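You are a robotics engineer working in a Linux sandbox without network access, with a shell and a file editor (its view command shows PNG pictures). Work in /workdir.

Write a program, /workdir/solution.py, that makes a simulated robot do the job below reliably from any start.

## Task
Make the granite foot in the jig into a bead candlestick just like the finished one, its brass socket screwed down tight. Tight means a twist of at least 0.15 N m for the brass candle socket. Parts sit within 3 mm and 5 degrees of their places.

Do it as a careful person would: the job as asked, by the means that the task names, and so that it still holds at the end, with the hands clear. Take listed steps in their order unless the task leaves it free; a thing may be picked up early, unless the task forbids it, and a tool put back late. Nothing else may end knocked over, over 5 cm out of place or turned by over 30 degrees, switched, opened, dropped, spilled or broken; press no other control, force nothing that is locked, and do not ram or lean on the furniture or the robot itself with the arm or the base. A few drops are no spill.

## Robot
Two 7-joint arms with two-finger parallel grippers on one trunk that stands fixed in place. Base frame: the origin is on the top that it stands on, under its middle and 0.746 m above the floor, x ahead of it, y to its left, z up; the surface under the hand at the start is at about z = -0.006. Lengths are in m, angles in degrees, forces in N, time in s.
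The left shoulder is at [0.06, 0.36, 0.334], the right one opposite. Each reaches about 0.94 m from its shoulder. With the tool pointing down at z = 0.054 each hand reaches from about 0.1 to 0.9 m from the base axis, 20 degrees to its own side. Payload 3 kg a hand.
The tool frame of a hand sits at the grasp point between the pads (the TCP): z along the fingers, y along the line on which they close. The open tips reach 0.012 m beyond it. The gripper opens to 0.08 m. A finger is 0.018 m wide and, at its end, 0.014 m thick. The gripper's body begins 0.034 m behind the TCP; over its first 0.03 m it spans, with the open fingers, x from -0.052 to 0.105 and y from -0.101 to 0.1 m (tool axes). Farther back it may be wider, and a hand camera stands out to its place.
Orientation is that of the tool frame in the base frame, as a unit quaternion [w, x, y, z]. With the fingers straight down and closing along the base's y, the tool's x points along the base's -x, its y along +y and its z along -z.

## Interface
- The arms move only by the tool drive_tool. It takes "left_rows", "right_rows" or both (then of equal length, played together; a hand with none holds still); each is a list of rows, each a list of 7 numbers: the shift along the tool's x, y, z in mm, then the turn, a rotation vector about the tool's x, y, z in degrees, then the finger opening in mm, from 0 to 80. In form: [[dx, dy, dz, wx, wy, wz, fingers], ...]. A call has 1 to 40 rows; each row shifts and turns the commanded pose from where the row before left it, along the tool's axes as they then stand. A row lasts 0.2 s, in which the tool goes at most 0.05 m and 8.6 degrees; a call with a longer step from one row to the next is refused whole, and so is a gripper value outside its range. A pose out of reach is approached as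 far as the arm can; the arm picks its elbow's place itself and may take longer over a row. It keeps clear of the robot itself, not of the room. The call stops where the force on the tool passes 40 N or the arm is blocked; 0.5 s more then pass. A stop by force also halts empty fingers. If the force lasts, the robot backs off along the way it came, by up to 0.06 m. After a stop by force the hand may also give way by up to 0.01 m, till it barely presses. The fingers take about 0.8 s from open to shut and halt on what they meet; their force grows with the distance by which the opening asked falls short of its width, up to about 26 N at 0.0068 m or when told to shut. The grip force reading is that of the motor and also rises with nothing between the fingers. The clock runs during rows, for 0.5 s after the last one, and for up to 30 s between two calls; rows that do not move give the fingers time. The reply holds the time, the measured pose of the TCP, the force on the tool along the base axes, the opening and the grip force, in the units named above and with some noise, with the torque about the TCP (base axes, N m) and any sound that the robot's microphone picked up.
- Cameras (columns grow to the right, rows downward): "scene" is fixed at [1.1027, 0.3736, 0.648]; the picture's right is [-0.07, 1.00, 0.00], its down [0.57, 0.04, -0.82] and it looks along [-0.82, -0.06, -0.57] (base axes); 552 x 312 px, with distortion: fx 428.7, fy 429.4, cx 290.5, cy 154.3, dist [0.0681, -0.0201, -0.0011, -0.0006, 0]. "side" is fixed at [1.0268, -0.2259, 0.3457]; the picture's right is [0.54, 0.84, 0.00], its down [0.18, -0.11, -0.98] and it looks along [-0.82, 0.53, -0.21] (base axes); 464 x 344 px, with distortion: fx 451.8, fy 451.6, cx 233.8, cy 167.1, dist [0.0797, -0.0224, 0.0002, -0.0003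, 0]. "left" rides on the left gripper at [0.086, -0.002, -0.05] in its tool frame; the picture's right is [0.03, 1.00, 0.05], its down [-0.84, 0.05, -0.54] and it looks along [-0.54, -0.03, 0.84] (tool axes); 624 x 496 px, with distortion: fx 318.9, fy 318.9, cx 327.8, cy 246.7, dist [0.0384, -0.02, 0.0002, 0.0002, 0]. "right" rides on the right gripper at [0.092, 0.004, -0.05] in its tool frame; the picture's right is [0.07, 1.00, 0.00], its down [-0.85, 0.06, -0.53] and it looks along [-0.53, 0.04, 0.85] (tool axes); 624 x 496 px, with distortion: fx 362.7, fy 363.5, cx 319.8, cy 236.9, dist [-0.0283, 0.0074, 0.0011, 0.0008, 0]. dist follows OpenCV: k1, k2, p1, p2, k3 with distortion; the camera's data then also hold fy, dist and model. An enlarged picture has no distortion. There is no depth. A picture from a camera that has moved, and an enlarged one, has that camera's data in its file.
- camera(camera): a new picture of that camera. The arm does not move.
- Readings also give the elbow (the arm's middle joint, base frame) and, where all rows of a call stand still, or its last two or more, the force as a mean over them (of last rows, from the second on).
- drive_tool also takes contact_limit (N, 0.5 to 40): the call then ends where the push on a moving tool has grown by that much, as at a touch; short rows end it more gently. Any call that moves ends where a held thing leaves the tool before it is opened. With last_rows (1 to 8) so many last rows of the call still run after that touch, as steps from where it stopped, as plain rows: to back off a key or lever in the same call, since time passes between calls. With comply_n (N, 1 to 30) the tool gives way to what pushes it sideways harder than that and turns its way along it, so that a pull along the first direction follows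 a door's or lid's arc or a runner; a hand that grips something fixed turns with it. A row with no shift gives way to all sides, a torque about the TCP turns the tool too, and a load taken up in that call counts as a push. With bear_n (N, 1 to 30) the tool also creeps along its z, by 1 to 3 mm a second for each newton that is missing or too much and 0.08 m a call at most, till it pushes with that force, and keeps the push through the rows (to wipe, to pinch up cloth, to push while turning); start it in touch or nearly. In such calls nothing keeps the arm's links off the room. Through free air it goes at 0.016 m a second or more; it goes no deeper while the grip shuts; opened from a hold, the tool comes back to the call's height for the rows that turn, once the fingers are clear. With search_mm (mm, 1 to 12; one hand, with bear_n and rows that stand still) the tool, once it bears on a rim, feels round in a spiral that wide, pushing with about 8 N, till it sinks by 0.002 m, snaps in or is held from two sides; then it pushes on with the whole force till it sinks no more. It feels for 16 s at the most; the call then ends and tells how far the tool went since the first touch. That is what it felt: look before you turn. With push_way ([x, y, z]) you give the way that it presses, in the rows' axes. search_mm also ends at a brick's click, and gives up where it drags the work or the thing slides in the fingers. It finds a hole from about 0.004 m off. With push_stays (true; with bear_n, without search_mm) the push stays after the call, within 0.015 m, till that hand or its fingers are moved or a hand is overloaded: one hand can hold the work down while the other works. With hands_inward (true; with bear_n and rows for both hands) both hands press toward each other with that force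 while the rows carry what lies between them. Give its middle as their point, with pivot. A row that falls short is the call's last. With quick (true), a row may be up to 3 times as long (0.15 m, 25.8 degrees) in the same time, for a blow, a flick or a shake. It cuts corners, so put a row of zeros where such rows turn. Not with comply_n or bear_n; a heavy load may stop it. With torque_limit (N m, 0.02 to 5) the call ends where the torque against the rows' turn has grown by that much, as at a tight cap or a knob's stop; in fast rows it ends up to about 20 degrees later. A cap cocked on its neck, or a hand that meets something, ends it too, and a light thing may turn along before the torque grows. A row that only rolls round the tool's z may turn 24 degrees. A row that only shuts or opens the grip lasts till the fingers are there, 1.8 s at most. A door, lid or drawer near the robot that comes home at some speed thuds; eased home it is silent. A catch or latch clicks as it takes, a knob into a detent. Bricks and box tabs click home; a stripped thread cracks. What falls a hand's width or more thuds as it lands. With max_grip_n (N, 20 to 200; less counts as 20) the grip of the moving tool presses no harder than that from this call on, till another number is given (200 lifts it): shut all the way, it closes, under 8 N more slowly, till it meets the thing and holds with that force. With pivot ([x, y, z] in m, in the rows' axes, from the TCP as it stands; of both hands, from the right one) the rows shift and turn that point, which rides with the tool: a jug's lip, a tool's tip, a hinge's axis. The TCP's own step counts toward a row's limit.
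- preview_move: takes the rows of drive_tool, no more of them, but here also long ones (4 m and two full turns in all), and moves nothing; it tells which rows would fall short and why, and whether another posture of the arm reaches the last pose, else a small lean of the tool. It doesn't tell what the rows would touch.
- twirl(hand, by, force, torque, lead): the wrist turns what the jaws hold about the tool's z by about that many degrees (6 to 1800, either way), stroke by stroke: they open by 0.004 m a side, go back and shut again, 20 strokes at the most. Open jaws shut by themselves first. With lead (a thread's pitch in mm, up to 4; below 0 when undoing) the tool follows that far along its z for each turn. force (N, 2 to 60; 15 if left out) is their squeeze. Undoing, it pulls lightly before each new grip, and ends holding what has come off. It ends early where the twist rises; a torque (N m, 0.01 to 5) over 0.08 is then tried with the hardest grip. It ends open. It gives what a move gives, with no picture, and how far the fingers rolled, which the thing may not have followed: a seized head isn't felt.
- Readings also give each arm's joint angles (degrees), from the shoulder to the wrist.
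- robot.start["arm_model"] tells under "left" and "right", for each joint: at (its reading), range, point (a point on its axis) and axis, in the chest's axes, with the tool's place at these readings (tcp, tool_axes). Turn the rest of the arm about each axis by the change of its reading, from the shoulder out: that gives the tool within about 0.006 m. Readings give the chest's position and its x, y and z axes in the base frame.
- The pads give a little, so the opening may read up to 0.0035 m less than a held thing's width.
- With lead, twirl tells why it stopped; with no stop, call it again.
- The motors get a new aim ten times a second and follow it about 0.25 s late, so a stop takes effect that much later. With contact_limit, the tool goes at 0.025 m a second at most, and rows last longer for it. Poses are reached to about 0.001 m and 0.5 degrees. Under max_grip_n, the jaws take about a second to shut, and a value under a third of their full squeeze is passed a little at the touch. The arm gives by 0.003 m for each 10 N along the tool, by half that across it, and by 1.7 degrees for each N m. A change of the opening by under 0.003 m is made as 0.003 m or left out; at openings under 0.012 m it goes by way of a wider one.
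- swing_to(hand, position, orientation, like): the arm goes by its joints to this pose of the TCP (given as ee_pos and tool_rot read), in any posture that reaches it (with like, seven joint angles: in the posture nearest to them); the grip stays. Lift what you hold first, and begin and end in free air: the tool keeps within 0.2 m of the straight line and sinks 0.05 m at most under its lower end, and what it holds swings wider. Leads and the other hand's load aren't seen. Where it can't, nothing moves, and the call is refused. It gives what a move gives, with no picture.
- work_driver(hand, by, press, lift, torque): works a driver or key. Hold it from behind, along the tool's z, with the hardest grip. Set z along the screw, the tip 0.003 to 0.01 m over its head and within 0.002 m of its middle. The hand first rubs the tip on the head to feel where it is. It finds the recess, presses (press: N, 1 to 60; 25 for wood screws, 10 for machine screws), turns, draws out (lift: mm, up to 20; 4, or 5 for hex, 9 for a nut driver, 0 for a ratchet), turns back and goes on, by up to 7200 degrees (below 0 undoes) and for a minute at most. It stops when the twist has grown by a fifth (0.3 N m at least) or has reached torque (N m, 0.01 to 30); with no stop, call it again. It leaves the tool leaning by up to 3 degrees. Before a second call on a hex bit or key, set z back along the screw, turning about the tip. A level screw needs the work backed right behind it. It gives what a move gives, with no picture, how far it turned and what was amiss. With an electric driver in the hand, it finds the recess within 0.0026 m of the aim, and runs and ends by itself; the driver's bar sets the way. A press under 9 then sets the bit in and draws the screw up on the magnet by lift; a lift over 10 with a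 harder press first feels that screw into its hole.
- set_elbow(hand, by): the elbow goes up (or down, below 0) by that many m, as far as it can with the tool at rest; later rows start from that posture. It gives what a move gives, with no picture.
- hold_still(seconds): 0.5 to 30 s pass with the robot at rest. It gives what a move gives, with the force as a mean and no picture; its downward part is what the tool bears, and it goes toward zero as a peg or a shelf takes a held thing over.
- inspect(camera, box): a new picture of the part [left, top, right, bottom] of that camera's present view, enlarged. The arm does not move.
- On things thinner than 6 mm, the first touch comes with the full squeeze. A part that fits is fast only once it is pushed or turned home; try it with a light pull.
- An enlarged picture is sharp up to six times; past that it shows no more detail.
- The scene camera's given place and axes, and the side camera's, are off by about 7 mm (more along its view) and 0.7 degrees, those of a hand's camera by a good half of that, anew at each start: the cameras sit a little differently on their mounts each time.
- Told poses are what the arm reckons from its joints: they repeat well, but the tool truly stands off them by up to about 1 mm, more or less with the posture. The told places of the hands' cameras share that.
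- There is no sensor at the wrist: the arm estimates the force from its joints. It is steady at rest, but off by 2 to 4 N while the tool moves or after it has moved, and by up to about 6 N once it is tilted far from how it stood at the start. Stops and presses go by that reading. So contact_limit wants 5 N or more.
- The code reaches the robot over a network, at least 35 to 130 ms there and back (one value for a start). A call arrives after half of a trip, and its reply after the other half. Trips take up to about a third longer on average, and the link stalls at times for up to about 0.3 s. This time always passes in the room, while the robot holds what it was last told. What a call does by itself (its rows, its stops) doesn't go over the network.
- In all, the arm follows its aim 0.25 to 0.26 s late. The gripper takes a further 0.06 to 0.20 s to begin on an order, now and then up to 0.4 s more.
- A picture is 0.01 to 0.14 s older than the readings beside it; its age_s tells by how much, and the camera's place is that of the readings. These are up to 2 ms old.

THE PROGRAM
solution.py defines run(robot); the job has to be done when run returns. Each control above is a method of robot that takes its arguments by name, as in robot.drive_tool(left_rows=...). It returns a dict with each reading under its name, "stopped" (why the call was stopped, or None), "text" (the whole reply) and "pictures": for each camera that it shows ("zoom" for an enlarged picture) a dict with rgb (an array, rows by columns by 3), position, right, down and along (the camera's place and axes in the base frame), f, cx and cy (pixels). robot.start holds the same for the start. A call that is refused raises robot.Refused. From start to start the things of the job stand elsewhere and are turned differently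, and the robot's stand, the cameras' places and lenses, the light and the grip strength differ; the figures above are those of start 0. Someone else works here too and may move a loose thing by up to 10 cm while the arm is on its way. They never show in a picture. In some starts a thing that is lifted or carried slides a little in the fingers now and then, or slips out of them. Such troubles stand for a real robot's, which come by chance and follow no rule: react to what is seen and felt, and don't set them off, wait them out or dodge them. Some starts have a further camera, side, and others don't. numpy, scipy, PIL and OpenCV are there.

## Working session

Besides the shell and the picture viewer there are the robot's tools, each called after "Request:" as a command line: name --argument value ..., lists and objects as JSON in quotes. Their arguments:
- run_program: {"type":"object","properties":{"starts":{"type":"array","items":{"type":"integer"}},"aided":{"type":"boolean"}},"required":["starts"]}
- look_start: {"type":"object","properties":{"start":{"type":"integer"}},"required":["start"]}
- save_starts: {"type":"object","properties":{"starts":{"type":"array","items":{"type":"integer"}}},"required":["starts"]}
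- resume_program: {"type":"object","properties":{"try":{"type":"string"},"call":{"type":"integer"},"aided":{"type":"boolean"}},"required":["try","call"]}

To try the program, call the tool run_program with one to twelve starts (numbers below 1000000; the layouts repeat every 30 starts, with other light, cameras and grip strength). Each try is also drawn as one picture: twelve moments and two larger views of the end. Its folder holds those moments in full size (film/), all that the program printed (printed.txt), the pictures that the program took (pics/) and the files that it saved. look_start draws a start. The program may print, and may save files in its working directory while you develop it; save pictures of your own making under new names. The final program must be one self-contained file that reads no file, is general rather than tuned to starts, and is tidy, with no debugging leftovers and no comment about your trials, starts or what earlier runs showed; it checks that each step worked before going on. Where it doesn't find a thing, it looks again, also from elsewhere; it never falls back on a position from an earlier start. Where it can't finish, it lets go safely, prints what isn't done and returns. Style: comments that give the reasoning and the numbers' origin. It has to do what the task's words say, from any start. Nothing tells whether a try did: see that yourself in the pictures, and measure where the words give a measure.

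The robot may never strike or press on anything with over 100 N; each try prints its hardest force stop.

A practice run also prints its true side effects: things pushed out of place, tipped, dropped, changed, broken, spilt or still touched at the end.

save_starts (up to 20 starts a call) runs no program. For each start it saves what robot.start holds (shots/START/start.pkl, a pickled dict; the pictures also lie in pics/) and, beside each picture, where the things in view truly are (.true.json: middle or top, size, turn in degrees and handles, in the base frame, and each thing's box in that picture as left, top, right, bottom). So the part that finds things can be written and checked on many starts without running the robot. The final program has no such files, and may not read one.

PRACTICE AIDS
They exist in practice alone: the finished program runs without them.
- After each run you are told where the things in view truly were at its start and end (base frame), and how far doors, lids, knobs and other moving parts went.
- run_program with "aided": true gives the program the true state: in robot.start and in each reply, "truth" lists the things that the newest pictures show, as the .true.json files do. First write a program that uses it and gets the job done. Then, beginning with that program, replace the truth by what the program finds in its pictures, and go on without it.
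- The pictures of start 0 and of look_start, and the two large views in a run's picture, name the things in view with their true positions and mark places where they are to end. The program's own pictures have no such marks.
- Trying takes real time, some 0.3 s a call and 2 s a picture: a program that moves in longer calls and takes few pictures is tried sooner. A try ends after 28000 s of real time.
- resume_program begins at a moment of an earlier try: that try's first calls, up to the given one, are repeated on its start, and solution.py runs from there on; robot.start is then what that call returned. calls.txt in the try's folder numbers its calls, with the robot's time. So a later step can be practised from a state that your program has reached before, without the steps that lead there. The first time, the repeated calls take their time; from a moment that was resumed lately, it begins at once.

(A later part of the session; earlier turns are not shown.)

```bash
cd /workdir && cat src/35_find.py src/40_rig.py
```

```text
# ---------------------------------------------------------------------------
# Recognising things
# ---------------------------------------------------------------------------

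# Ranges of hue (degrees) and saturation, wide enough for lamplight and daylight alike.
COLOURS = {"teal": (150, 195, 0.3, 1), "green": (85, 138, 0.3, 1), "blue": (210, 245, 0.25, 1),
           "purple": (258, 325, 0.25, 1), "red": (345, 370, 0.5, 1), "yellow": (34, 62, 0.62, 1),
           "cream": (10, 70, 0, 0.46), "pan": (10, 70, 0, 0.42), "socket": (20, 52, 0.6, 1)}
# How a part can come to rest, as its axis' angle over the horizontal.
REST_ANGLES = {"yellow": (90, 41, 0), "blue": (90, 14, -90), "pan": (90, -90), "socket": (90, 0, -90)}


def colour_likeness(name, rgb):
    hsv = cv2.cvtColor(np.float32(rgb).reshape(1, -1, 3) / 255, cv2.COLOR_RGB2HSV).reshape(np.shape(rgb))
    hue, saturation = hsv[..., 0], hsv[..., 1]
    first, last, palest, fullest = COLOURS[name]
    off_hue = np.abs((hue - (first + last) / 2 + 180) % 360 - 180) - (last - first) / 2
    off_hue = np.maximum(off_hue, 0) * np.clip(saturation / 0.1 - 1, 0, 1)      # white has no hue
    off_saturation = np.maximum(np.maximum(palest - saturation, saturation - fullest), 0)
    return np.exp(-(off_hue / 7) ** 2 - (off_saturation / 0.09) ** 2)


def colour_match(views, body):
    colours = np.vstack([view.colours(body.surface(view)) for view in views])
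    return colour_likeness(body.name, colours).mean() if len(colours) else 0.0


def peaks(score, least, spacing):
    """Pixels and values of the local maxima over least, best first."""
    rows, columns = np.nonzero((score == ndimage.maximum_filter(score, int(spacing) * 2 + 1)) & (score > least))
    order = np.argsort(-score[rows, columns])
    return np.column_stack([columns, rows])[order], score[rows, columns][order]


def well_apart(scored, distance):
    """Of entries that begin with a score and a place, the best at each place."""
    kept = []
    for entry in sorted(scored, key=lambda entry: -entry[0]):
        if all(apart(entry[1], other[1]) > distance for other in kept):
            kept.append(entry)
    return kept


def pixels_per_mm(view):
    return view.pixels_per_metre(view.on_level(view.size / 2, 0.0)) * MM


def blurred(image, sigma):
    return cv2.GaussianBlur(np.float32(image), (0, 0), sigma)


def granite_places(views):
    """Where slabs of speckled stone may be, likeliest first. Little else has strong edges
    in all directions within a few mm, all over a patch as wide as a foot."""
    found = []
    for view in views:
        mm = pixels_per_mm(view)
        gy, gx = np.gradient(blurred(np.log(view.rgb.min(2) + 20.0), 0.5 * mm) * mm)
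        xx, yy, xy = (blurred(product, 2.5 * mm) for product in (gx * gx, gy * gy, gx * gy))
        weaker = np.sqrt(np.abs(xx + yy - np.hypot(xx - yy, 2 * xy)) / 2)
        pixels, shares = peaks(blurred((weaker > 0.07) & (view.covered == 0), 25 * mm), 0.3, 40 * mm)
        found += zip(shares, view.on_level(pixels, SLAB_HEIGHT))
    return [place for _, place in well_apart(found, 0.08)]


def roundness(view, radius):
    """How well the edges at about this distance from each pixel run round it."""
    mm = pixels_per_mm(view)
    half = int((radius / MM + 7) * mm)
    y, x = np.mgrid[-half:half + 1, -half:half + 1]
    ring = np.exp(-0.5 * ((np.hypot(x, y) / mm - radius / MM) / 2.2) ** 2)
    ring = ring / ring.sum() * np.exp(2j * np.arctan2(y, x))
    cosine, sine, strength = cv2.split(view.edges(1.0))
    weight = strength ** 2 / (strength ** 2 + FAINT_EDGE ** 2) * (view.covered == 0)

    def round_ring(image, kernel):
        return cv2.filter2D(image * weight, -1, kernel, borderType=cv2.BORDER_CONSTANT)

    # A straight edge that grazes the ring scores too, so what all runs one way is taken off.
    one_way = np.hypot(round_ring(cosine, np.abs(ring)), round_ring(sine, np.abs(ring)))
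    return round_ring(cosine, ring.real) + round_ring(sine, ring.imag) - 0.5 * one_way


def likely_pixels(view, name, scale):
    """The few places in a picture from above that are roundish and coloured like a part."""
    mm, radius = pixels_per_mm(view), SHAPES[name].radius * scale
    colour = blurred(colour_likeness(name, view.rgb), 0.4 * radius / MM * mm)
    return peaks(roundness(view, radius) * colour, 0.03, 12 * mm)[0][:3]


def resting_poses(name, scale, view, pixel, level):
    """The ways a part may lie on a surface at this level so as to show at this pixel."""
    shape = SHAPES[name]
    for angle in np.radians(REST_ANGLES.get(name, (90, 0))):
        above = scale * ((shape.profile - [0, shape.height / 2]) @ [np.cos(angle), -np.sin(angle)]).max()
        turns = 1 if np.cos(angle) < 0.1 else 9 if angle == 0 and name in SAME_BOTH_WAYS else 18
        for yaw in np.arange(turns) * 20:
            yield Body(name, shape, view.on_level(pixel, level + above),
                       heading(yaw) * np.cos(angle) + UP * np.sin(angle), scale)


def square_outline(middle, half, yaw):
    along = np.repeat([heading(yaw + more) for more in range(0, 360, 90)], 15, 0)
    return middle + half * (np.cross(along, UP) + np.tile(np.linspace(-0.9, 0.9, 15), 4)[:, None] * along), along


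def read_beads(views, crown, bottom):
    """The beads of a finished candlestick, from the height bottom up to its pan. At each height
    the bead is taken whose colour and outline fit best; together they must fill the space."""
    beads = []
    while (left := crown.at(0)[2] - bottom) > 0.01:
        scored = []
        for name, way_up in itertools.product(BEADS, (1, -1)):
            if way_up < 0 and name in SAME_BOTH_WAYS:
                continue
            bead = Body(name, SHAPES[name], None, way_up * UP, crown.scale)
            bead.middle = at_height(crown.middle, bottom + bead.height / 2)
            colours = []
            for view in views:
                points = bead.surface(view)
                flank = np.abs(points[:, 2] - bead.middle[2]) < 0.35 * bead.height
                colours += list(view.colours(points[flank & crown.shape.visible(crown.own(points), crown.own(view.eye))]))
            colour = colour_likeness(name, colours).mean() if colours else 0.0
            scored.append((colour + best_match(views, [bead], MM, MM, 2 * MM)[0], colour, bead))
        _, colour, bead = max(scored, key=lambda entry: entry[0])
        if colour < 0.25:
            raise Setback(f"bead {len(beads) + 1} of the candlestick is not clear")
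        beads.append(bead)
        bottom += bead.height
    if abs(left) > 5 * MM or len({bead.name for bead in beads}) < len(beads):
        raise Setback(f"the beads read ({', '.join(bead.name for bead in beads)}) do not add up")
    return beads


# ---------------------------------------------------------------------------
# Driving the robot
# ---------------------------------------------------------------------------

OPEN = 0.08
GRIP_N = 20             # the lightest grip there is; it holds every part
TOUCH_N = 7             # just over the error of the force reading on a moving arm
RESTING = np.array([-110, -20, 0, 125, 0, 75, -45.0])   # hand high up, behind its own side
LOOK_DOWN = 33          # the tool's tilt at which its camera looks straight down

# Edges of one finger pad that its camera sees, as (x, y beyond the pad's face, z) in mm.
PAD_EDGES = MM * np.array([
    [(8.7, 9.3, -4.4), (8.7, 9.3, 7.0)], [(8.7, 0.8, -5.4), (8.7, 8.3, -5.4)], [(8.7, -0.2, -4.9), (8.7, -0.2, 0.6)],
    [(8.2, -0.2, -5.4), (3.3, -0.2, -5.4)], [(-8.2, -0.2, -5.4), (-3.3, -0.2, -5.4)],
    [(-8.7, 0.3, -5.4), (-8.7, 6.8, -5.4)], [(7.3, 0.8, 11.0), (7.3, 8.3, 11.0)], [(8.2, -0.2, 1.1), (3.3, -0.2, 1.1)],
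    [(8.2, -0.2, 5.7), (3.3, -0.2, 5.7)], [(-8.7, -0.2, -4.9), (-8.7, -0.2, 0.6)]])


def cover_fingers(view, position, rotation, width):
    pad = grid_points([-9.2, 9.2], [-0.7, 14.5], [-6, 11.3])
    shank = np.vstack([grid_points([-9.2, 9.2], [9, 16], [-5]), grid_points([-11, 11], [6, 28], [-34])])
    for corners, side in itertools.product((pad, shank), (-1, 1)):
        view.cover(position + (corners * MM + [0, width / 2, 0]) * [1, side, 1] @ rotation.T)


@dataclass
class Option:
    """One way to do a step: the arm swings to the first pose and goes on through the others by rows."""
    room: Surroundings
    poses: list
    cost: float = 0.0
    detail: object = None
    joints: np.ndarray = None

    @property
    def hand(self):
        return self.room.hand


def strain(hand, joints):
    """Cost of postures near a joint's end, near a singularity or twisted out of the usual."""
    near_end = np.maximum(1 - np.minimum(joints - JOINT_LOW, JOINT_HIGH - joints) / 20, 0)
    weakest = np.linalg.svd(jacobians(link_frames(hand, joints)), compute_uv=False)[:, -1]
    return (4 * (near_end ** 2).sum(1) + 4 * np.maximum(1 - weakest / 0.07, 0) ** 2
            + (np.abs(joints[:, 2]) + 0.5 * np.abs(joints[:, 4])) / 120)


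def tightness(gap):
    return 4 * np.maximum(1 - gap / 0.015, 0) ** 2


class Rig:
    """The robot with its newest readings, its cameras' corrections and safe moves."""

    def __init__(self, robot):
        self.robot = robot
        self.reading = robot.start
        self.opening = {hand: OPEN for hand in HANDS}
        self.mount_error = {hand: np.zeros(6) for hand in HANDS}
        self.rng = np.random.default_rng(0)
        self.mounted = {}       # each hand's camera in its tool frame
        for hand in HANDS:
            position, rotation = self.pose(hand)
            view = self.mounted[hand] = View(robot.camera(camera=hand)["pictures"][hand])
            view.eye, view.axes = (view.eye - position) @ rotation, view.axes @ rotation

    def pose(self, hand):
        w, x, y, z = self.reading[f"{hand}_tool_rot"]
        return np.array(self.reading[f"{hand}_ee_pos"], float), Rotation.from_quat([x, y, z, w]).as_matrix()

    def joints(self, hand):
        return np.array(self.reading[f"{hand}_joint angles"], float)

    def width(self, hand):
        return self.reading[f"{hand}_width"]

    def holds(self, hand):
        return self.width(hand) > 0.008 and self.reading[f"{hand}_gripper_force"] > GRIP_N / 4

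    def call(self, control, **arguments):
        """Run a control that moves the robot. Returns why it was stopped, or None."""
        holding = [hand for hand in HANDS if self.holds(hand)]
        try:
            self.reading = getattr(self.robot, control)(**arguments)
        except self.robot.Refused as refusal:
            raise Setback(f"{control} was refused: {refusal}") from None
        if any(self.opening[hand] == 0 and not self.holds(hand) for hand in holding):
            raise Slipped
        return self.reading["stopped"]

    # Straight moves

    def rows(self, hand, poses, speed):
        rows = []
        position, rotation = self.pose(hand)
        for goal, goal_rotation in poses:
            twist = Rotation.from_matrix(rotation.T @ goal_rotation).as_rotvec(degrees=True)
            count = int(max(np.linalg.norm(goal - position) / (0.2 * speed), np.linalg.norm(twist) / 8)) + 1
            for _ in range(count):
                rows.append([*(goal - position) @ rotation / count / MM, *twist / count, self.opening[hand] / MM])
                rotation = rotation @ Rotation.from_rotvec(twist / count, degrees=True).as_matrix()
            position = goal
        return {f"{hand}_rows": np.array(rows).tolist()}

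    def would_reach(self, hand, poses):
        return "fall short" not in self.robot.preview_move(**self.rows(hand, poses, 0.1))["text"]

    def move(self, hand, position, rotation, speed=0.08):
        """A straight move through free air."""
        if stopped := self.call("drive_tool", **self.rows(hand, [(position, rotation)], speed)):
            raise Setback(f"the {hand} hand was stopped: {stopped}")
        if np.linalg.norm(self.pose(hand)[0] - position) > 4 * MM:
            raise Setback(f"the {hand} hand fell short of its aim")

    def feel(self, hand, position, rotation, force=TOUCH_N):
        """A slow straight move that ends at a touch. Returns the distance that was left."""
        self.call("drive_tool", contact_limit=force, **self.rows(hand, [(position, rotation)], 0.025))
        return np.linalg.norm(self.pose(hand)[0] - position)

    def roll_to(self, hand, position, rotation):
        """Roll about the fingers' own direction, for which rows may be three times as long."""
        now, turned = self.pose(hand)
        roll = Rotation.from_matrix(turned.T @ rotation).as_rotvec(degrees=True)[2]
        count = int(abs(roll) / 23) + 1
        self.call("drive_tool", **{f"{hand}_rows": [[0, 0, 0, 0, 0, roll / count, self.opening[hand] / MM]] * count})
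        self.move(hand, position, rotation)

    def fingers(self, hand, opening):
        self.opening[hand] = min(opening, OPEN)
        self.call("drive_tool", max_grip_n=GRIP_N, **{f"{hand}_rows": [[0] * 6 + [float(self.opening[hand] / MM)]] * 2})

    # Swings

    def workable(self, options, afresh=False):
        """The options that the arm can follow without touching anything, best first, with their postures.
        The way from the present posture counts too, unless the options are weighed afresh for later."""
        queue = []
        for index, option in enumerate(options):
            joints = postures_for(option.hand, *option.poses[0])
            if len(joints):
                way = np.linalg.norm((joints - self.joints(option.hand)) * JOINT_WEIGHT, axis=1)
                costs = option.cost + strain(option.hand, joints) + (0 if afresh else way / 150)
                queue.append((costs.min(), index, option, joints, costs))
        heapq.heapify(queue)
        while queue:        # the dear checks only add cost, so they can wait till an option is in front
            cost, index, option, joints, costs = heapq.heappop(queue)
            if costs is None:
                yield Option(option.room, option.poses, cost, option.detail, joints)
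                continue
            gaps = option.room.hand_gap(option.poses)
            if gaps.min() < 2 * MM or gaps[0] < 8 * MM:
                continue
            order = np.argsort(costs)[::2]
            order = order[option.room.link_gap(joints[order]) > 2 * MM][:12]
            if not len(order):
                continue
            track, through = follow(option.hand, joints[order], option.poses)
            link_gaps = option.room.link_gap(track.reshape(-1, 7)).reshape(len(order), -1).min(1)
            costs = (costs[order] + tightness(gaps.min()) + tightness(link_gaps)
                     + np.maximum(strain(option.hand, track[:, -1]) - strain(option.hand, track[:, 0]), 0))
            costs[~through | (link_gaps < 2 * MM)] = np.inf
            if np.isfinite(costs.min()):
                heapq.heappush(queue, (costs.min(), index, option, joints[order[costs.argmin()]], None))

    def travel(self, room, goal):
        way = find_way(room, self.joints(room.hand), goal, self.rng)
        for first, last in zip(way, way[1:]):
            self.swing(room.hand, first, last)

    def swing(self, hand, first, last):
        """swing_to picks a way of its own where the plain one bows or dips much, so long legs are halved."""
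        frames = link_frames(hand, np.linspace(first, last, 9))[:, 6]
        path = frames[:, :3, 3]
        if (np.abs(last - first).max() > 100 or path[:, 2].min() < path[[0, -1], 2].min() - 0.02
                or np.linalg.norm(path - np.linspace(path[0], path[-1], 9), axis=1).max() > 0.1):
            self.swing(hand, first, (first + last) / 2)
            self.swing(hand, (first + last) / 2, last)
            return
        quaternion = np.roll(Rotation.from_matrix(frames[-1, :3, :3]).as_quat(), 1)
        if stopped := self.call("swing_to", hand=hand, position=path[-1].tolist(),
                                orientation=quaternion.tolist(), like=last.tolist()):
            raise Setback(f"the {hand} arm was stopped on its way: {stopped}")

    # Pictures

    def enlarged(self, hand, low, high):
        """Only enlarged pictures are used: they are sharper and truer in colour than plain ones."""
        box = [int(value) for value in (*low, *high)]
        view = View(self.robot.inspect(camera=hand, box=box)["pictures"]["zoom"], self.mount_error[hand])
        cover_fingers(view, *self.pose(hand), self.width(hand))
        return view

    def close_up(self, hand, point, reach):
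        """An enlarged picture of what lies within reach of a point."""
        position, rotation = self.pose(hand)
        camera, point = self.mounted[hand], (point - position) @ rotation
        corners = camera.project(point + reach * np.vstack([camera.axes, -camera.axes]))
        share = np.clip((np.ptp(corners, axis=0) / camera.size).max(), 1 / 6, 0.9)      # sharp up to six times
        low = np.clip(camera.project(point) - share * camera.size / 2, 0, (1 - share) * camera.size)
        return self.enlarged(hand, low, low + share * camera.size)

    def quarters(self, hand):
        """The whole field of view as four overlapping enlargements."""
        size = self.mounted[hand].size
        return [self.enlarged(hand, corner * size, (corner + 0.56) * size)
                for corner in np.array(list(itertools.product((0, 0.44), repeat=2)))]

    def viewpoint(self, hand, target, distance, yaw, tilt):
        """The pose with this yaw and tilt whose camera has the target in the middle of its picture."""
        camera, rotation = self.mounted[hand], tool_rotation(yaw, tilt)
        return target - rotation @ (camera.eye + distance * camera.axes[2]), rotation

    def calibrate(self, hand, before, after):
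        """The told pose of a hand camera is off by more than a bead's bore forgives.

        The finger pads, at known places close by, show how it is shifted. How it is tilted
        shows far off: before and after are pictures from one place with the hand turned round."""
        edges = {}
        for opening in (0.024, 0.05, OPEN):
            self.fingers(hand, opening)
            position, rotation = self.pose(hand)
            for side in (-1, 1):
                lines = position + (PAD_EDGES + [0, self.width(hand) / 2, 0]) * [1, side, 1] @ rotation.T
                edges[self.close_up(hand, lines[1].mean(0), 0.018)] = (
                    np.linspace(lines[:, 0], lines[:, 1], 8).reshape(-1, 3),
                    np.tile(unit(lines[:, 1] - lines[:, 0]), (8, 1)))

        def fit_pads(first):
            def place(x, points, view):
                shift, rotation = (first + x)[:3], Rotation.from_rotvec((first + x)[3:]).as_matrix()
                return view.eye + ((points - view.eye) @ view.axes.T - shift) @ rotation @ view.axes

            x, found = fit_edges(edges, lambda x, view: edges[view], place,
                                 [4 * MM] * 3 + [1e-8, 1e-8, 0.01], narrowing(0.6 * MM, 0.06 * MM))
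            return first + x, found

        shifts = grid_points(*[np.arange(-7, 7.1, step) * MM for step in (0.5, 0.5, 1.4)])
        support = sum(agreement(view, view.project(points - (shifts @ view.axes)[:, None]),
                                outline_in(view, points, tangents)[1], 3.0)
                      for view, (points, tangents) in edges.items())
        error, found = max((fit_pads(np.r_[shift, 0, 0, 0]) for shift in shifts[np.argsort(-support)[:12:3]]),
                           key=lambda fit: fit[1])
        marks = [(pair, common_features(*pair)) for pair in itertools.product(before, after)]
        if found < 0.3 or sum(pixels.shape[1] for _, pixels in marks) < 20:
            raise Setback(f"the {hand} camera shows too little to be checked")

        def tilted(tilt):
            """The error with this tilt, taken about the pads so that they stay where they are seen."""
            return error + np.r_[np.cross([*tilt, 0], self.mounted[hand].axes @ self.mounted[hand].eye), tilt, 0]

        def mismatch(tilt):
            for view in before + after:
                view.correct(tilted(tilt))
            return np.vstack([a.on_level(pixels[0], 0) - b.on_level(pixels[1], 0) for (a, b), pixels in marks]).ravel()

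        tilt = least_squares(mismatch, [0, 0], loss="soft_l1", f_scale=0.3 * MM, gtol=None).x
        self.mount_error[hand] = fit_pads(tilted(tilt))[0]
```

```bash
cd /workdir && cat src/50_bench.py
```

```text
# ---------------------------------------------------------------------------
# The bench: what stands where, and looking to find out
# ---------------------------------------------------------------------------

SURVEY_HEIGHT = 0.56    # from here a hand camera shows about a metre of the table
WORK_RADIUS = 0.5       # round the jig; the job's things stand within it, other jobs' beyond
NO_BALLS = np.zeros((0, 4))


def other(hand):
    return HANDS[hand == "left"]


class Bench:
    def __init__(self, rig):
        self.rig = rig
        scene = View(rig.robot.start["pictures"]["scene"])
        aim = scene.on_level(scene.middle, 0)       # the scene camera is aimed roughly at the work
        self.middle = np.clip(aim, [0.25, -0.55, 0], [0.45, 0.55, 0])
        self.seen_radius = -1.0     # nothing is surveyed yet, so the arms stay high
        self.table = 0.0
        self.scale = 1.0
        self.post = None            # the collar and rod of the foot in the jig
        self.jig_yaw = 0.0
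        self.sample = None          # the pan and socket of the finished candlestick
        self.loose = {}             # parts on the table, as last seen
        self.clutter = NO_BALLS     # other things near the part last looked for
        self.stack = []             # parts on the rod

    # Getting about

    def plate(self):
        return Block(self.post.middle, self.table + PLATE_HEIGHT * self.scale,
                     half=(PLATE_HALF * self.scale,) * 2, yaw=self.jig_yaw)

    def candlestick_blocks(self):
        if self.seen_radius < 0:
            return []
        foot, sample = self.post.at(0), self.sample
        slab, cleat = SLAB_HALF * self.scale, CLEAT_REACH * self.scale
        blocks = [Block(foot, foot[2], half=(slab, slab), yaw=self.jig_yaw),
                  *(Block(foot, foot[2] - 0.005, half=(cleat, 0.7 * slab), yaw=self.jig_yaw + more) for more in (0, 90)),
                  Block(foot, self.post.at(1)[2], THREAD.radius),
                  Block(sample.middle, self.table + 0.025, 0.055), Block(sample.middle, sample.at(1)[2] + 0.005, 0.023),
                  Block(sample.middle, sample.middle[2], 0.036, bottom=sample.at(0)[2] - 0.005)]
        return blocks + [self.block_round(body) for body in self.stack]

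    @staticmethod
    def block_round(body):
        upright = abs(body.axis[2]) > 0.95
        half_height = body.height / 2 if upright else body.radius
        top, bottom = body.middle[2] + half_height, body.middle[2] - half_height
        if upright:
            return Block(body.middle, top, body.radius, bottom=bottom)
        yaw = np.degrees(np.arctan2(body.axis[1], body.axis[0]))
        return Block(body.middle, top, 0.004, (body.height / 2 - 0.003, body.radius - 0.004), yaw, bottom)

    def blocks(self, without=None):
        if self.seen_radius < 0:
            return []
        parts = [self.block_round(body) for name, body in self.loose.items() if name != without]
        return self.candlestick_blocks() + [self.plate()] + parts

    def room(self, hand, tool=None, without=None, clutter=NO_BALLS, other_joints=RESTING):
        """The surroundings of one arm; as a rule the other one rests meanwhile."""
        frames = link_frames(other(hand), other_joints)
        links = LINK_BALLS[other(hand)] + [np.array([(0, 0, -0.07, 0.125)])]
        balls = np.vstack([TRUNK_BALLS, clutter, *(carried(frames[:, i], link)[0] for i, link in enumerate(links))])
        return Surroundings(hand, hand_balls(OPEN) if tool is None else tool, self.blocks(without),
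                            balls, self.table, self.middle, self.seen_radius)

    def rest(self, hand):
        if np.abs(self.rig.joints(hand) - RESTING).max() > 15:
            self.rig.travel(self.room(hand, other_joints=self.rig.joints(other(hand))), RESTING)

    def go(self, options, purpose):
        """Swing to the first pose of the best option that turns out to be reachable."""
        reason = "no posture is clear"
        for option in itertools.islice(self.rig.workable(options), 8):
            try:
                self.rest(other(option.hand))
                self.rig.travel(option.room, option.joints)
                if len(option.poses) == 1 or self.rig.would_reach(option.hand, option.poses[1:]):
                    return option
                reason = "the arm would fall short"
            except Setback as setback:
                reason = setback
        raise Setback(f"could not get into place to {purpose}: {reason}")

    # Looking

    def look_down(self, point, height, hands=HANDS, yaws=range(0, 360, 30), leeway=(0, 0.08, 0.16, 0.3)):
        """Put a camera over a point, or as near as it gets. Returns the hand and its yaw."""
        rooms = [self.room(hand) for hand in hands]
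        for away in leeway:
            places = [at_height(point + away * heading(way), 0) for way in range(0, 360 if away else 1, 60)]
            options = [Option(room, [self.rig.viewpoint(room.hand, place, height, yaw, LOOK_DOWN)],
                              self.sight_cost(point, place + height * UP), yaw)
                       for room in rooms for place in places for yaw in yaws]
            with contextlib.suppress(Setback):
                option = self.go(options, "look down")
                return option.hand, option.detail
        raise Setback("no camera gets over the place to be looked at")

    def from_two_sides(self, point, distance, yaws=range(0, 360, 15)):
        """Aim a camera at a point from one side, then from another, 45 degrees from above.
        Yields the hand each time."""
        for _ in range(2):
            options = []
            for room, yaw, further in itertools.product(map(self.room, HANDS), yaws, (0, 0.08, 0.18)):
                pose = self.rig.viewpoint(room.hand, point, distance + further, yaw, LOOK_DOWN - 45)
                options.append(Option(room, [pose], 12 * further + self.sight_cost(point, pose[0]), yaw))
            option = self.go(options, "look from the side")
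            yield option.hand
            yaws = [option.detail + side * more for side in (-1, 1) for more in range(45, 136, 15)]

    def sight_cost(self, point, eye):
        """High where the trunk or the sample stands in the line of sight."""
        line = np.array(ball_row(point + 0.06 * unit(eye - point), eye, 0.025, 15))
        blocks = TRUNK_BLOCKS + [block for block in self.candlestick_blocks() if apart(block.middle, point) > 0.03]
        return 10 * (min(ball_gap(line, TRUNK_BALLS), *(block.gap(line).min() for block in blocks)) < 0)

    def lookouts(self):
        """Places to look down from, nearest to the work first; together they show all that is in reach."""
        places = [*grid_points([0.2, 0.55], np.arange(-0.7, 0.71, 0.35), [0]),
                  *grid_points([-0.1], [-0.65, -0.18, 0.18, 0.65], [0])]
        return sorted(places, key=lambda place: apart(place, self.middle))

    # The first survey

    def check_cameras(self):
        """Calibrate both hand cameras over the work. Returns the pictures taken for it."""
        for hand in HANDS:
            position, rotation = self.rig.pose(hand)
            self.rig.move(hand, at_height(position, max(position[2], 0.33)), rotation)
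        views = []
        for hand in sorted(HANDS, key=lambda hand: -apart(SHOULDER[hand], self.middle)):
            for share in (0, 0.3, 0.6, 1):      # failing that, ever nearer to where this arm works at ease
                point = self.middle + share * (SHOULDER[hand] * [1, 0.5, 0] + [0.35, 0, 0] - self.middle)
                with contextlib.suppress(Setback):
                    _, yaw = self.look_down(point, SURVEY_HEIGHT, [hand], leeway=[0])
                    before = self.rig.quarters(hand)
                    self.look_down(point, SURVEY_HEIGHT, [hand], range(yaw + 120, yaw + 241, 30), leeway=[0])
                    after = self.rig.quarters(hand)
                    self.rig.calibrate(hand, before, after)
                    views += before + after
                    break
            else:
                raise Setback(f"the {hand} camera could not be checked")
        return views

    def find_candlesticks(self, views):
        """Find the bare foot and the finished candlestick; both stand on speckled slabs."""
        tried = []
        for lookout in self.lookouts():
            for place in granite_places(views):
                known = [body.middle for body in (self.post, self.sample) if body]
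                if (len(known) < 2 and all(apart(place, p) > 0.08 for p in known)
                        and sum(apart(place, p) < 0.04 for p in tried) < 2):
                    tried.append(place)
                    with contextlib.suppress(Setback):
                        self.examine(place)
            if self.post and self.sample:
                self.middle, self.seen_radius = self.post.middle, WORK_RADIUS
                return
            views = self.rig.quarters(self.look_down(lookout, SURVEY_HEIGHT)[0])
        raise Setback("did not find " + ("the finished candlestick" if self.post else "the foot in its jig"))

    def examine(self, place):
        """See whether a slab carries a bare rod, or a pan and a socket."""
        middle = at_height(place, 0.09)
        views = [self.rig.close_up(hand, middle, 0.11) for hand in self.from_two_sides(middle, 0.4)]
        guesses = Body("post", POST, middle, UP, 1.0), Body("sample", CROWN, at_height(place, 0.16), UP, 1.0)
        body, found = max((fit_body(views, best_match(views, [guess], 2 * MM, 0.028, 0.02)[1], 2.5 * MM, grow=0.05)
                           for guess in guesses), key=lambda fit: fit[1])
        if found > 0.28 and body.name == "post":
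            self.post = body
        elif found > 0.28:
            self.sample = body

    def measure_foot(self):
        """The heights of collar and rod tip give the parts' scale and the table's height."""
        ends = [Body("collar", COLLAR, self.post.at(0) + COLLAR.height / 2 * UP, UP, self.post.scale),
                Body("thread", THREAD, self.post.at(1) - THREAD.height / 2 * UP, UP, 1.0)]
        pictures = [[self.rig.close_up(hand, end.middle, 0.025) for end in ends]
                    + [self.rig.close_up(hand, self.post.at(0), 0.09)]
                    for hand in self.from_two_sides(self.post.middle, 0.24)]
        collar_views, thread_views, jig_views = map(list, zip(*pictures))
        (collar, collar_found), (thread, thread_found) = (
            fit_body(views, best_match(views, [end], 0.5 * MM, 2.5 * MM, 0.014)[1], 0.7 * MM, grow=0.03)
            for views, end in zip((collar_views, thread_views), ends))
        scale = (thread.at(1)[2] - collar.at(0)[2]) / POST.height
        if min(collar_found, thread_found) < 0.25 or abs(scale - collar.scale) > 0.04:
            raise Setback("the rod and its collar are not seen clearly")
        self.scale = scale
        self.post = replace(self.post, middle=(thread.at(1) + collar.at(0)) / 2, scale=scale)
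        self.table = collar.at(0)[2] - (SLAB_HEIGHT + PLATE_HEIGHT) * scale
        plate = at_height(collar.middle, self.plate().top)
        self.jig_yaw = max(range(0, 90, 2), key=lambda yaw: sum(
            support(jig_views, lambda view: square_outline(middle, half * scale, yaw), np.zeros((1, 3)), 3 * MM)[0]
            for middle, half in ((plate, PLATE_HALF), (collar.at(0), SLAB_HALF))))

    def read_sample(self):
        """The finished candlestick's beads from the bottom up."""
        middle = at_height(self.sample.middle, 0.09)
        bottom = self.table + (SLAB_HEIGHT + COLLAR.height) * self.sample.scale
        for yaws in (range(0, 360, 15), *np.arange(0, 360, 15).reshape(4, -1)):
            with contextlib.suppress(Setback):
                views = [self.rig.close_up(hand, middle, 0.085) for hand in self.from_two_sides(middle, 0.3, yaws)]
                return read_beads(views, self.sample, bottom)
        raise Setback("could not read the beads of the finished candlestick")

    # Loose parts

    def level_at(self, point):
        """Height of what a loose part lies on: the table or, if it rolled there, the jig's plate."""
        plate = self.plate()
        return plate.top if plate.gap(np.array([*at_height(point, self.table), 0])) < 0 else self.table

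    def scan(self, hand):
        """Note the loose parts that a camera sees from above. Returns their names and the pictures."""
        views, seen = self.rig.quarters(hand), []
        for view, block in itertools.product(views, self.candlestick_blocks() + TRUNK_BLOCKS):
            view.cover(block.corners())
        for name in SHAPES:
            candidates = []
            for view in views:
                for pixel in likely_pixels(view, name, self.scale):
                    level = self.level_at(view.on_level(pixel, self.table + 0.015))
                    score, body = best_match([view], list(resting_poses(name, self.scale, view, pixel, level)),
                                             1.5 * MM, 0.009)
                    candidates.append((score * np.sqrt(colour_match([view], body)), body.middle, body))
            for score, _, body in well_apart(candidates, 0.02)[:3]:
                if score > 0.15 and (body := self.confirm(hand, body, 0.006)):
                    self.loose[name] = body
                    seen.append(name)
                    break
        return seen, views

    def confirm(self, hand, rough, doubt):
        """The part's exact pose from a close-up, or None if it is not within doubt of the rough one."""
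        view = self.rig.close_up(hand, rough.middle, max(rough.radius, rough.height / 2) + doubt + 0.008)
        guesses = resting_poses(rough.name, self.scale, view, view.project(rough.middle), self.level_at(rough.middle))
        _, body = best_match([view], list(guesses), 1.5 * MM, doubt)
        body, _ = fit_body([view], body, 1.5 * MM, (5, 5, 0), lean=8 * (abs(body.axis[2]) < 0.95), grow=0.005)
        outline, colour = best_match([view], [body], MM, 0)[0], colour_match([view], body)
        return body if outline > 0.3 and colour > 0.35 else None

    def find(self, name):
        """Look for a part from straight above where it was last seen, then all round the work."""
        places = [self.middle] + sorted(self.lookouts(), key=lambda place: apart(place, self.middle))
        if name in self.loose:
            places.insert(0, None)
        for place in places:
            with contextlib.suppress(Setback):
                if place is not None and name not in self.scan(self.look_down(place, SURVEY_HEIGHT)[0])[0]:
                    continue
                seen, views = self.scan(self.look_down(self.loose[name].middle, 0.41)[0])
                if name in seen or place is not None:
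                    body = self.loose[name]
                    self.seen_radius = max(WORK_RADIUS, apart(body.middle, self.middle) + 0.2)
                    self.note_clutter(views, body.middle)
                    return body
        raise Setback(f"did not find the {name} part")

    def note_clutter(self, views, middle):
        """Whatever near a part is darker than shade or not the table's colour may be in the hand's way."""
        cells = at_height(middle, self.table + 0.015) + grid_points(*[np.arange(-0.18, 0.181, 0.012)] * 2, [0])
        odd = np.zeros(len(cells), bool)
        for view in views:
            for block in self.blocks() + BASE_PLATES:
                view.cover(replace(block, radius=block.radius + 0.008).corners())
            shown = view.shows(cells)
            if shown.sum() > 20:
                colours = view.colours(cells[shown]) + 5
                light = colours.sum(1)
                tint = colours / light[:, None]
                strange = np.linalg.norm(tint - np.median(tint, 0), axis=1) > 0.13
                usual = np.percentile(light, 35)
                odd[shown] |= (light < 0.42 * usual) | (strange & (light < usual))
        self.clutter = np.column_stack([cells[odd] + 0.012 * UP, np.zeros(odd.sum())])
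```

```bash
cd /workdir && cat src/60_job.py
```

```text
# ---------------------------------------------------------------------------
# The job
# ---------------------------------------------------------------------------

PAD_MIDDLE = np.array([0.001, 0, 0.0045])   # in the tool frame; a part held here stays in the camera's view
GRIP_SHARE = {"blue": 0.7, "pan": 0.9, "socket": 0.7}   # height of the widest place, if not half way
FINGER_ROOM = 0.012     # opening beyond a part's width
HOVER = 0.065           # over a grip: clear of all loose things, with the part in the camera's view
ROD_PASSES = 38         # from this tilt on, the rod passes the hand's body and a bead can be lowered far
SOCKET_SINKS = 4 * MM   # over the rod's tip, before its thread bites
PITCH = 0.8             # mm, an M5 thread
TIGHT = 0.25            # N m: well over the 0.15 asked, and under what the pads can hold


def line(first, last, rotation):
    """Poses along a straight way, near enough together for the clearance checks."""
    count = int(np.linalg.norm(last - first) / 0.02) + 2
    return [(position, rotation) for position in np.linspace(first, last, count)]


def tool_with(held):
    """Balls round the hand, a little open, and the part in it."""
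    across = held.height if abs(held.axis[1]) > 0.7 else 2 * held.radius
    small = min(held.radius, held.height / 2)
    ring = [(*held.middle + frame_about(held.axis) @ heading(yaw) * (held.radius - small), small)
            for yaw in range(0, 360, 30 if held.name == "pan" else 360)]
    return hand_balls(across + FINGER_ROOM), np.array(ring + ball_row(held.at(0.2), held.at(0.8), 0.005, 2))


def rotation_for(axis, goal, yaw):
    """The tool rotation with this yaw that turns an axis in its frame to goal (up, or along the yaw)."""
    tilt = np.degrees(np.arctan2(axis[0], -axis[2]) + np.arctan2(goal @ heading(yaw), goal[2]))
    rotation = tool_rotation(yaw, tilt)
    return Rotation.align_vectors(goal, rotation @ axis)[0].as_matrix() @ rotation


class Builder:
    def __init__(self, robot):
        self.rig = Rig(robot)
        self.bench = Bench(self.rig)
        self.hand = None        # the hand at work
        self.held = None        # the part in it, in its tool frame
        self.way_up = {}        # -1 for a bead that the sample has upside down
        self.way_out = None     # the height at which that hand is free to swing again

    def enter(self, options, purpose):
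        option = self.bench.go(options, purpose)
        self.hand, self.way_out = option.hand, option.poses[0][0][2]
        return option

    def leave(self):
        """Straight up, the way the hand came."""
        if self.way_out is not None:
            position, rotation = self.rig.pose(self.hand)
            height, self.way_out = max(self.way_out, position[2]), None
            self.rig.move(self.hand, at_height(position, height), rotation, speed=0.05)

    def release(self):
        self.held = None
        self.rig.fingers(self.hand, self.rig.width(self.hand) + FINGER_ROOM)

    # Picking up

    def grip_options(self, body, clutter):
        """Ways to grip a lying or standing part. Each is priced with the way onto the rod that it allows;
        one that allows none only serves to fetch the part to a better place."""
        bench = self.bench
        lie = np.degrees(np.arctan2(body.axis[1], body.axis[0]))
        yaws = np.arange(0, 360, 15) if abs(body.axis[2]) > 0.95 else lie + np.arange(0, 360, 90)
        rooms, onward, options = {}, {}, []
        for hand, tilt, yaw, higher in itertools.product(HANDS, (45, ROD_PASSES, 25, 12, 0, -12, -24), yaws, (0, 4 * MM)):
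            rotation = tool_rotation(yaw, tilt)
            by_ends = abs(body.axis @ rotation[:, 1]) > 0.5
            if by_ends and abs(body.axis[2]) > 0.3:
                continue
            position = body.at(0.5 if by_ends else GRIP_SHARE.get(body.name, 0.5)) - rotation @ PAD_MIDDLE
            tips = np.abs(rotation[2]) @ [0.009, 0, 0.012]
            position[2] = max(position[2], bench.level_at(body.middle) + tips + 1.5 * MM) + higher
            held = self.top_outward(body.within(position, rotation))
            key = hand, *held.axis.round(1)
            if key not in onward:
                best = None if by_ends else next(self.rig.workable(self.rod_options(hand, held, 30), afresh=True), None)
                onward[key] = best.cost if best else None
            opening = (body.height if by_ends else 2 * body.radius) + FINGER_ROOM
            if (hand, opening) not in rooms:
                rooms[hand, opening] = bench.room(hand, hand_balls(opening), body.name, clutter)
            direct = onward[key] is not None and not higher
            cost = (onward[key] if direct else 10 + abs(tilt - 12) / 30) + 1000 * higher
            options.append(Option(rooms[hand, opening], line(position + HOVER * UP, position, rotation),
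                                  cost, (opening, direct)))
        return options

    @staticmethod
    def top_outward(held):
        """A bead that is the same both ways has its top at whichever end is handier."""
        flip = held.name in SAME_BOTH_WAYS and held.axis @ [0.2, 0, -1] < 0
        return replace(held, axis=-held.axis) if flip else held

    def pick(self, name):
        """Take a part from the table. Returns whether it is held so that it can go onto the rod."""
        rig, bench = self.rig, self.bench
        body = bench.find(name)
        for _ in range(3):
            try:
                option = self.enter(self.grip_options(body, bench.clutter), f"grip the {name} part")
            except Setback:     # what looked like clutter may be mere shade; the touch will tell
                option = self.enter(self.grip_options(body, NO_BALLS), f"grip the {name} part")
            opening, direct = option.detail
            rig.fingers(self.hand, opening)
            planned, body = body, bench.confirm(self.hand, body, 0.012)
            if body is None:
                raise Setback(f"the {name} part is no longer where it was seen")
            bench.loose[name] = body
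            if apart(body.middle, planned.middle) < 5 * MM and abs(body.axis @ planned.axis) > 0.99:
                break
        else:
            raise Setback(f"the {name} part does not keep still")
        position, rotation = option.poses[-1]
        position = position + at_height(body.middle - planned.middle, 0)
        rig.move(self.hand, position + 0.05 * UP, rotation)
        if rig.feel(self.hand, position, rotation) > 3 * MM:
            raise Setback(f"the hand touched something on its way down to the {name} part")
        rig.fingers(self.hand, 0)
        if abs(rig.width(self.hand) + 1.5 * MM - (opening - FINGER_ROOM)) > 3.5 * MM:     # the pads give a little
            width = rig.width(self.hand)
            rig.fingers(self.hand, opening)
            raise Setback(f"the fingers shut to {width / MM:.0f} mm, which is not the {name} part's width")
        self.held = self.top_outward(body.within(*rig.pose(self.hand)))
        self.held.middle[1] = 0     # the fingers centre it
        self.leave()
        return direct

    def look_at_held(self):
        """Parts shift and tip between the pads, so the camera is asked how the part sits now."""
        pose = self.rig.pose(self.hand)
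        body = self.held.moved(*pose)
        view = self.rig.close_up(self.hand, body.middle, max(body.radius, body.height / 2) + 0.012)
        pivot = body.at(GRIP_SHARE.get(body.name, 0.5))
        guesses = [replace(body, middle=body.middle - pivot).moved(pivot, turn(pose[1][:, 1], tip))
                   for tip in range(-40, 41, 8)]
        shifts = grid_points(np.arange(-2, 2.1), np.arange(-10, 10.1), [0]) * MM @ view.axes
        scores = np.array([support([view], guess.outline, shifts, MM) for guess in guesses])
        fits = []
        for index in np.argsort(-scores.max(1))[:3]:
            guess = replace(guesses[index], middle=guesses[index].middle + shifts[scores[index].argmax()])
            fits.append(fit_body([view], guess, MM, (2, 2, 2), lean=4, grow=0.006))
        body, found = max(fits, key=lambda fit: fit[1])
        if found < 0.2:
            raise Setback(f"the {body.name} part is not seen clearly in the hand")
        self.held = body.within(*pose)

    # Putting down

    def free_spots(self):
        """The roomiest places that are surely on the table: those between things that stand on it."""
        bench = self.bench
        blocks = bench.blocks(self.held.name) + TRUNK_BLOCKS + BASE_PLATES
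        things = [block.middle[:2] for block in blocks] + [bench.loose[self.held.name].middle[:2]]
        spots = at_height(bench.middle, bench.table) + grid_points(*[np.arange(-0.3, 0.31, 0.03)] * 2, [0])
        spots = spots[Delaunay(things).find_simplex(spots[:, :2]) >= 0]
        balls = np.column_stack([spots, np.zeros(len(spots))])
        room = np.min([block.gap(balls) - 0.4 * min(block.top, 0.2) for block in blocks], 0)
        return [spot for _, spot in well_apart(zip(room, spots), 0.06)[:5]]

    def put_down(self, turn_over=False):
        """Set the part on a free place: as it was picked up or, to turn it over, a quarter turn on."""
        rig, bench = self.rig, self.bench
        self.look_at_held()
        held, lay = self.held, bench.loose[self.held.name]
        room = bench.room(self.hand, tool_with(held)[0], held.name)
        if turn_over:
            rotations = [rotation_for(held.axis, side * heading(yaw), yaw) for yaw in range(0, 360, 30) for side in (-1, 1)]
        elif abs(lay.axis[2]) > 0.95:
            rotations = [rotation_for(held.axis, lay.axis, yaw) for yaw in range(0, 360, 30)]
        else:
            rotations = [turn(UP, yaw) @ self.gripped_with for yaw in range(0, 360, 30)]
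        options = []
        for (rank, spot), rotation in itertools.product(enumerate(self.free_spots()), rotations):
            standing = abs(rotation[2] @ held.axis) > 0.95
            position = spot + (held.height / 2 if standing else held.radius) * UP - rotation @ held.middle
            lowest = (room.tool[:, :3] @ rotation[2] - room.tool[:, 3]).min() + position[2]
            if lowest > bench.table - 2 * MM:
                options.append(Option(room, line(position + HOVER * UP, position, rotation), rank / 2))
        position, rotation = self.enter(options, f"put the {held.name} part down").poses[-1]
        if rig.feel(self.hand, position - MM * UP, rotation) > 6 * MM:
            raise Setback(f"something is in the way where the {held.name} part was to be put down")
        bench.loose[held.name] = held.moved(*rig.pose(self.hand))
        self.release()
        self.leave()

    # Threading

    def seated(self, name):
        """A part as it will sit on the rod; the socket as it sits before it is screwed down."""
        bench = self.bench
        body = Body(name, SHAPES[name], None, self.way_up.get(name, 1) * UP, bench.scale)
        bottom = bench.post.at(0)[2] + COLLAR.height * bench.scale + sum(below.height for below in bench.stack)
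        if name == "socket":
            bottom = bench.post.at(1)[2] - SOCKET_SINKS
        body.middle = at_height(bench.post.middle, bottom + body.height / 2)
        return body

    def onto_tip(self, held, yaw):
        """The tool pose that stands the held part upright with its bore's mouth on the rod's tip."""
        axis = self.way_up.get(held.name, 1) * held.axis
        rotation = rotation_for(axis, UP, yaw)
        return self.bench.post.at(1) - rotation @ (held.middle - axis * held.height / 2), rotation

    def way_down(self, held, pose):
        """How far the part can be lowered from the tip: to its seat, or till the rod nears the hand."""
        tip = self.bench.post.at(1)
        balls = carried(pose_frames([pose]), tool_with(held)[0])[0]
        over = balls[apart(balls, tip) < balls[:, 3] + THREAD.radius + 2.5 * MM]
        seat = self.seated(held.name)
        return min([tip[2] - seat.middle[2] + seat.height / 2, *(over[:, 2] - over[:, 3] - tip[2] - 4 * MM)])

    def rod_options(self, hand, held, yaw_step=15):
        """Ways onto the rod: two poses from which the camera sees its tip past the part, then down."""
        bench, camera = self.bench, self.rig.mounted[hand].eye
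        room = bench.room(hand, tool_with(held)[0], held.name)
        room.blocks = [block for block in room.blocks if block.radius != THREAD.radius]
        tip, seat, options = bench.post.at(1), self.seated(held.name), []
        for yaw in range(0, 360, yaw_step):
            position, rotation = self.onto_tip(held, yaw)
            depth = self.way_down(held, (position, rotation))
            ahead = (tip - position - 0.03 * UP) @ rotation - camera
            # The held part hides what lies more than 40 degrees off the fingers' direction.
            back = max(0.025, -ahead[0] / np.tan(np.radians(40)) - ahead[2])
            looks = [(position + 0.03 * UP + rotation @ [0, side * 0.02, -back], rotation) for side in (-1, 1)]
            fall = tip[2] - depth - (seat.middle[2] - seat.height / 2)
            tilt = np.degrees(np.arctan2(rotation[2, 0], -rotation[2, 2]))
            options.append(Option(room, looks + line(position + 0.02 * UP, position - depth * UP, rotation),
                                  70 * fall + abs(tilt - 25) / 60, yaw))
        return options

    def put_on_rod(self):
        rig, bench, hand, name = self.rig, self.bench, self.hand, self.held.name
        option = self.enter(self.rod_options(hand, self.held), f"put the {name} part on the rod")
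        # The foot has play in its jig and the arm's error changes with its posture,
        # so the tip is sighted anew by the hand that is about to use it.
        thread = Body("thread", THREAD, bench.post.at(1) - THREAD.height / 2 * UP, UP, 1.0)
        views = [rig.close_up(hand, thread.middle, 0.012)]
        rig.move(hand, *option.poses[1])
        views.append(rig.close_up(hand, thread.middle, 0.012))
        thread, found = fit_body(views, best_match(views, [thread], 0.4 * MM, 4 * MM, 1.2 * MM)[1], 0.4 * MM, (3, 3, 0.7))
        if found < 0.2:
            raise Setback("the rod's tip is not seen clearly")
        off = thread.at(1) - bench.post.at(1)

        self.look_at_held()
        position, rotation = self.onto_tip(self.held, option.detail)
        if angle_between(rotation[:, 2], option.poses[0][1][:, 2]) > 8:
            raise Setback(f"the {name} part has tipped in the fingers")
        depth = self.way_down(self.held, (position, rotation))
        position += off
        rig.move(hand, position + 0.012 * UP, rotation)
        rig.move(hand, position + 0.004 * UP, rotation, speed=0.02)
        sunk = depth + MM - rig.feel(hand, position - (depth + MM) * UP, rotation)
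        if sunk < min(0.6 * depth, 6 * MM):
            raise Setback(f"the {name} part stopped {sunk / MM:.1f} mm past the rod's tip")
        self.release()
        self.leave()
        rig.move(hand, *option.poses[1])
        self.check_seat(name, [hand])

    def check_seat(self, name, hands):
        """Add a part to the stack once it is seen on its seat; if not at once, then from the sides."""
        bench, seat = self.bench, self.seated(name)
        for lookers in (hands, bench.from_two_sides(seat.middle, 0.24)):
            views = [self.rig.close_up(hand, seat.middle, seat.radius + 0.018) for hand in lookers]
            body, found = fit_body(views, best_match(views, [seat], MM, 2 * MM, 4 * MM)[1], MM, lean=2)
            if (found > 0.2 and colour_match(views, body) > 0.35 and apart(body.middle, seat.middle) < 3.5 * MM
                    and abs(body.middle[2] - seat.middle[2]) < 3 * MM):
                bench.loose.pop(name, None)
                bench.stack.append(seat)
                return
        raise Setback(f"the {name} part is not seen on its seat")

    def add(self, name):
        """Get one part onto the rod, starting again from wherever a setback leaves it."""
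        failed = 0
        for _ in range(12):
            try:
                self.leave()
                if self.held is None:
                    failed = 0
                    if not self.pick(name):
                        self.put_down(turn_over=self.upside_down(name))
                        continue
                if failed == 3:     # a fresh grip may do better
                    self.put_down()
                    continue
                self.put_on_rod()
                return
            except Slipped:
                print(f"The {name} part slipped out of the fingers.")
                self.held = None
                self.rig.fingers(self.hand, 0.04)
            except Setback as setback:
                print(f"Setback: {setback}.")
                failed += 1
        raise Setback(f"the {name} part would not go on")

    def upside_down(self, name):
        return name not in SAME_BOTH_WAYS and self.way_up.get(name, 1) * self.bench.loose[name].axis[2] < -0.95

    # Screwing down

    def screw_down(self):
        """Turn the socket from above, in strokes as long as the room round the hand allows."""
        rig, bench = self.rig, self.bench
        socket = bench.stack[-1]
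        opening, grip = 2 * socket.radius + 8 * MM, socket.at(1) - 7 * MM * UP
        options = []
        for hand in HANDS:
            room = bench.room(hand, hand_balls(opening + 4 * MM))
            for yaw, stroke in itertools.product(range(0, 360, 15), (150, 90, 45)):
                poses = line(grip + 0.05 * UP, grip, tool_rotation(yaw, 0))
                poses += [(grip, tool_rotation(yaw - rolled, 0)) for rolled in range(15, stroke + 16, 15)]
                options.append(Option(room, poses, 300 / stroke, stroke))
        option = self.enter(options, "screw the socket down")
        hand, stroke, rotation = self.hand, option.detail, option.poses[0][1]
        rig.fingers(hand, opening)
        views = [rig.close_up(hand, socket.middle, 0.03)]
        seen, found = fit_body(views, best_match(views, [socket], MM, 4 * MM)[1], MM, (3, 3, 0.5), lean=3, grow=0.005)
        if found < 0.2:
            raise Setback("the socket is not seen on the rod")
        grip = at_height(seen.at(0.1), grip[2])     # a socket that leans is set upright by the grip
        rig.move(hand, grip + 0.025 * UP, rotation)
        if rig.feel(hand, grip, rotation) > 3 * MM:
            raise Setback("the fingers touched the socket on their way down")
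        turned, tight = 0, 0
        while tight < 2:    # the first stop may come a little early, so it has to be felt twice
            if turned > 12 * 360:       # the thread is only 15 turns long
                raise Setback("the socket turns without getting tight")
            stopped = rig.call("twirl", hand=hand, by=stroke, torque=TIGHT, lead=PITCH)
            tight = tight + 1 if stopped and "torque asked" in stopped else 0
            turned += stroke
            rig.roll_to(hand, at_height(grip, max(rig.pose(hand)[0][2], grip[2] - 5 * MM)), rotation)
        self.leave()

    def check_whole(self, beads):
        """Read the new candlestick the way the sample was read."""
        bench = self.bench
        pan = bench.stack[-2]
        crown = Body("crown", CROWN, pan.at(0) + CROWN.height * bench.scale / 2 * UP, UP, bench.scale)
        socket = replace(bench.stack[-1], middle=crown.at(1) - bench.stack[-1].height / 2 * UP)
        pictures = [(self.rig.close_up(hand, bench.post.middle, 0.085), self.rig.close_up(hand, crown.middle, 0.04))
                    for hand in bench.from_two_sides(bench.post.at(0.6), 0.26)]
        whole, top = map(list, zip(*pictures))
        read = read_beads(whole, crown, bench.stack[0].middle[2] - bench.stack[0].height / 2)
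        if [bead.name for bead in read] != [bead.name for bead in beads]:
            raise Setback("the beads do not look like the sample's")
        seen, found = fit_body(top, best_match(top, [socket], MM, 2 * MM, 6 * MM)[1], MM, lean=3)
        if found < 0.2 or np.linalg.norm(seen.middle - socket.middle) > 3 * MM or angle_between(seen.axis, UP) > 5:
            raise Setback("the socket is not seen down on the pan")

    def finish(self):
        """Let go safely and take both hands clear."""
        for step in (self.leave, lambda: self.held and self.put_down(), *(partial(self.bench.rest, h) for h in HANDS)):
            with contextlib.suppress(Setback, Slipped):
                step()


def run(robot):
    builder = Builder(robot)
    bench = builder.bench
    undone = ["the beads", "pan", "socket", "tightening"]
    try:
        bench.find_candlesticks(bench.check_cameras())
        bench.measure_foot()
        beads = bench.read_sample()
        builder.way_up = {bead.name: bead.axis[2] for bead in beads}
        undone[:1] = [bead.name for bead in beads]
        while len(undone) > 1:
            builder.add(undone[0])
            undone.pop(0)
        builder.screw_down()
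        undone = ["the final check"]
        builder.check_whole(beads)
        print("The candlestick is built and its socket is tight.")
    except Setback as setback:
        print(f"Stopped because {setback}. Not done: {', '.join(undone)}.")
    builder.finish()
```

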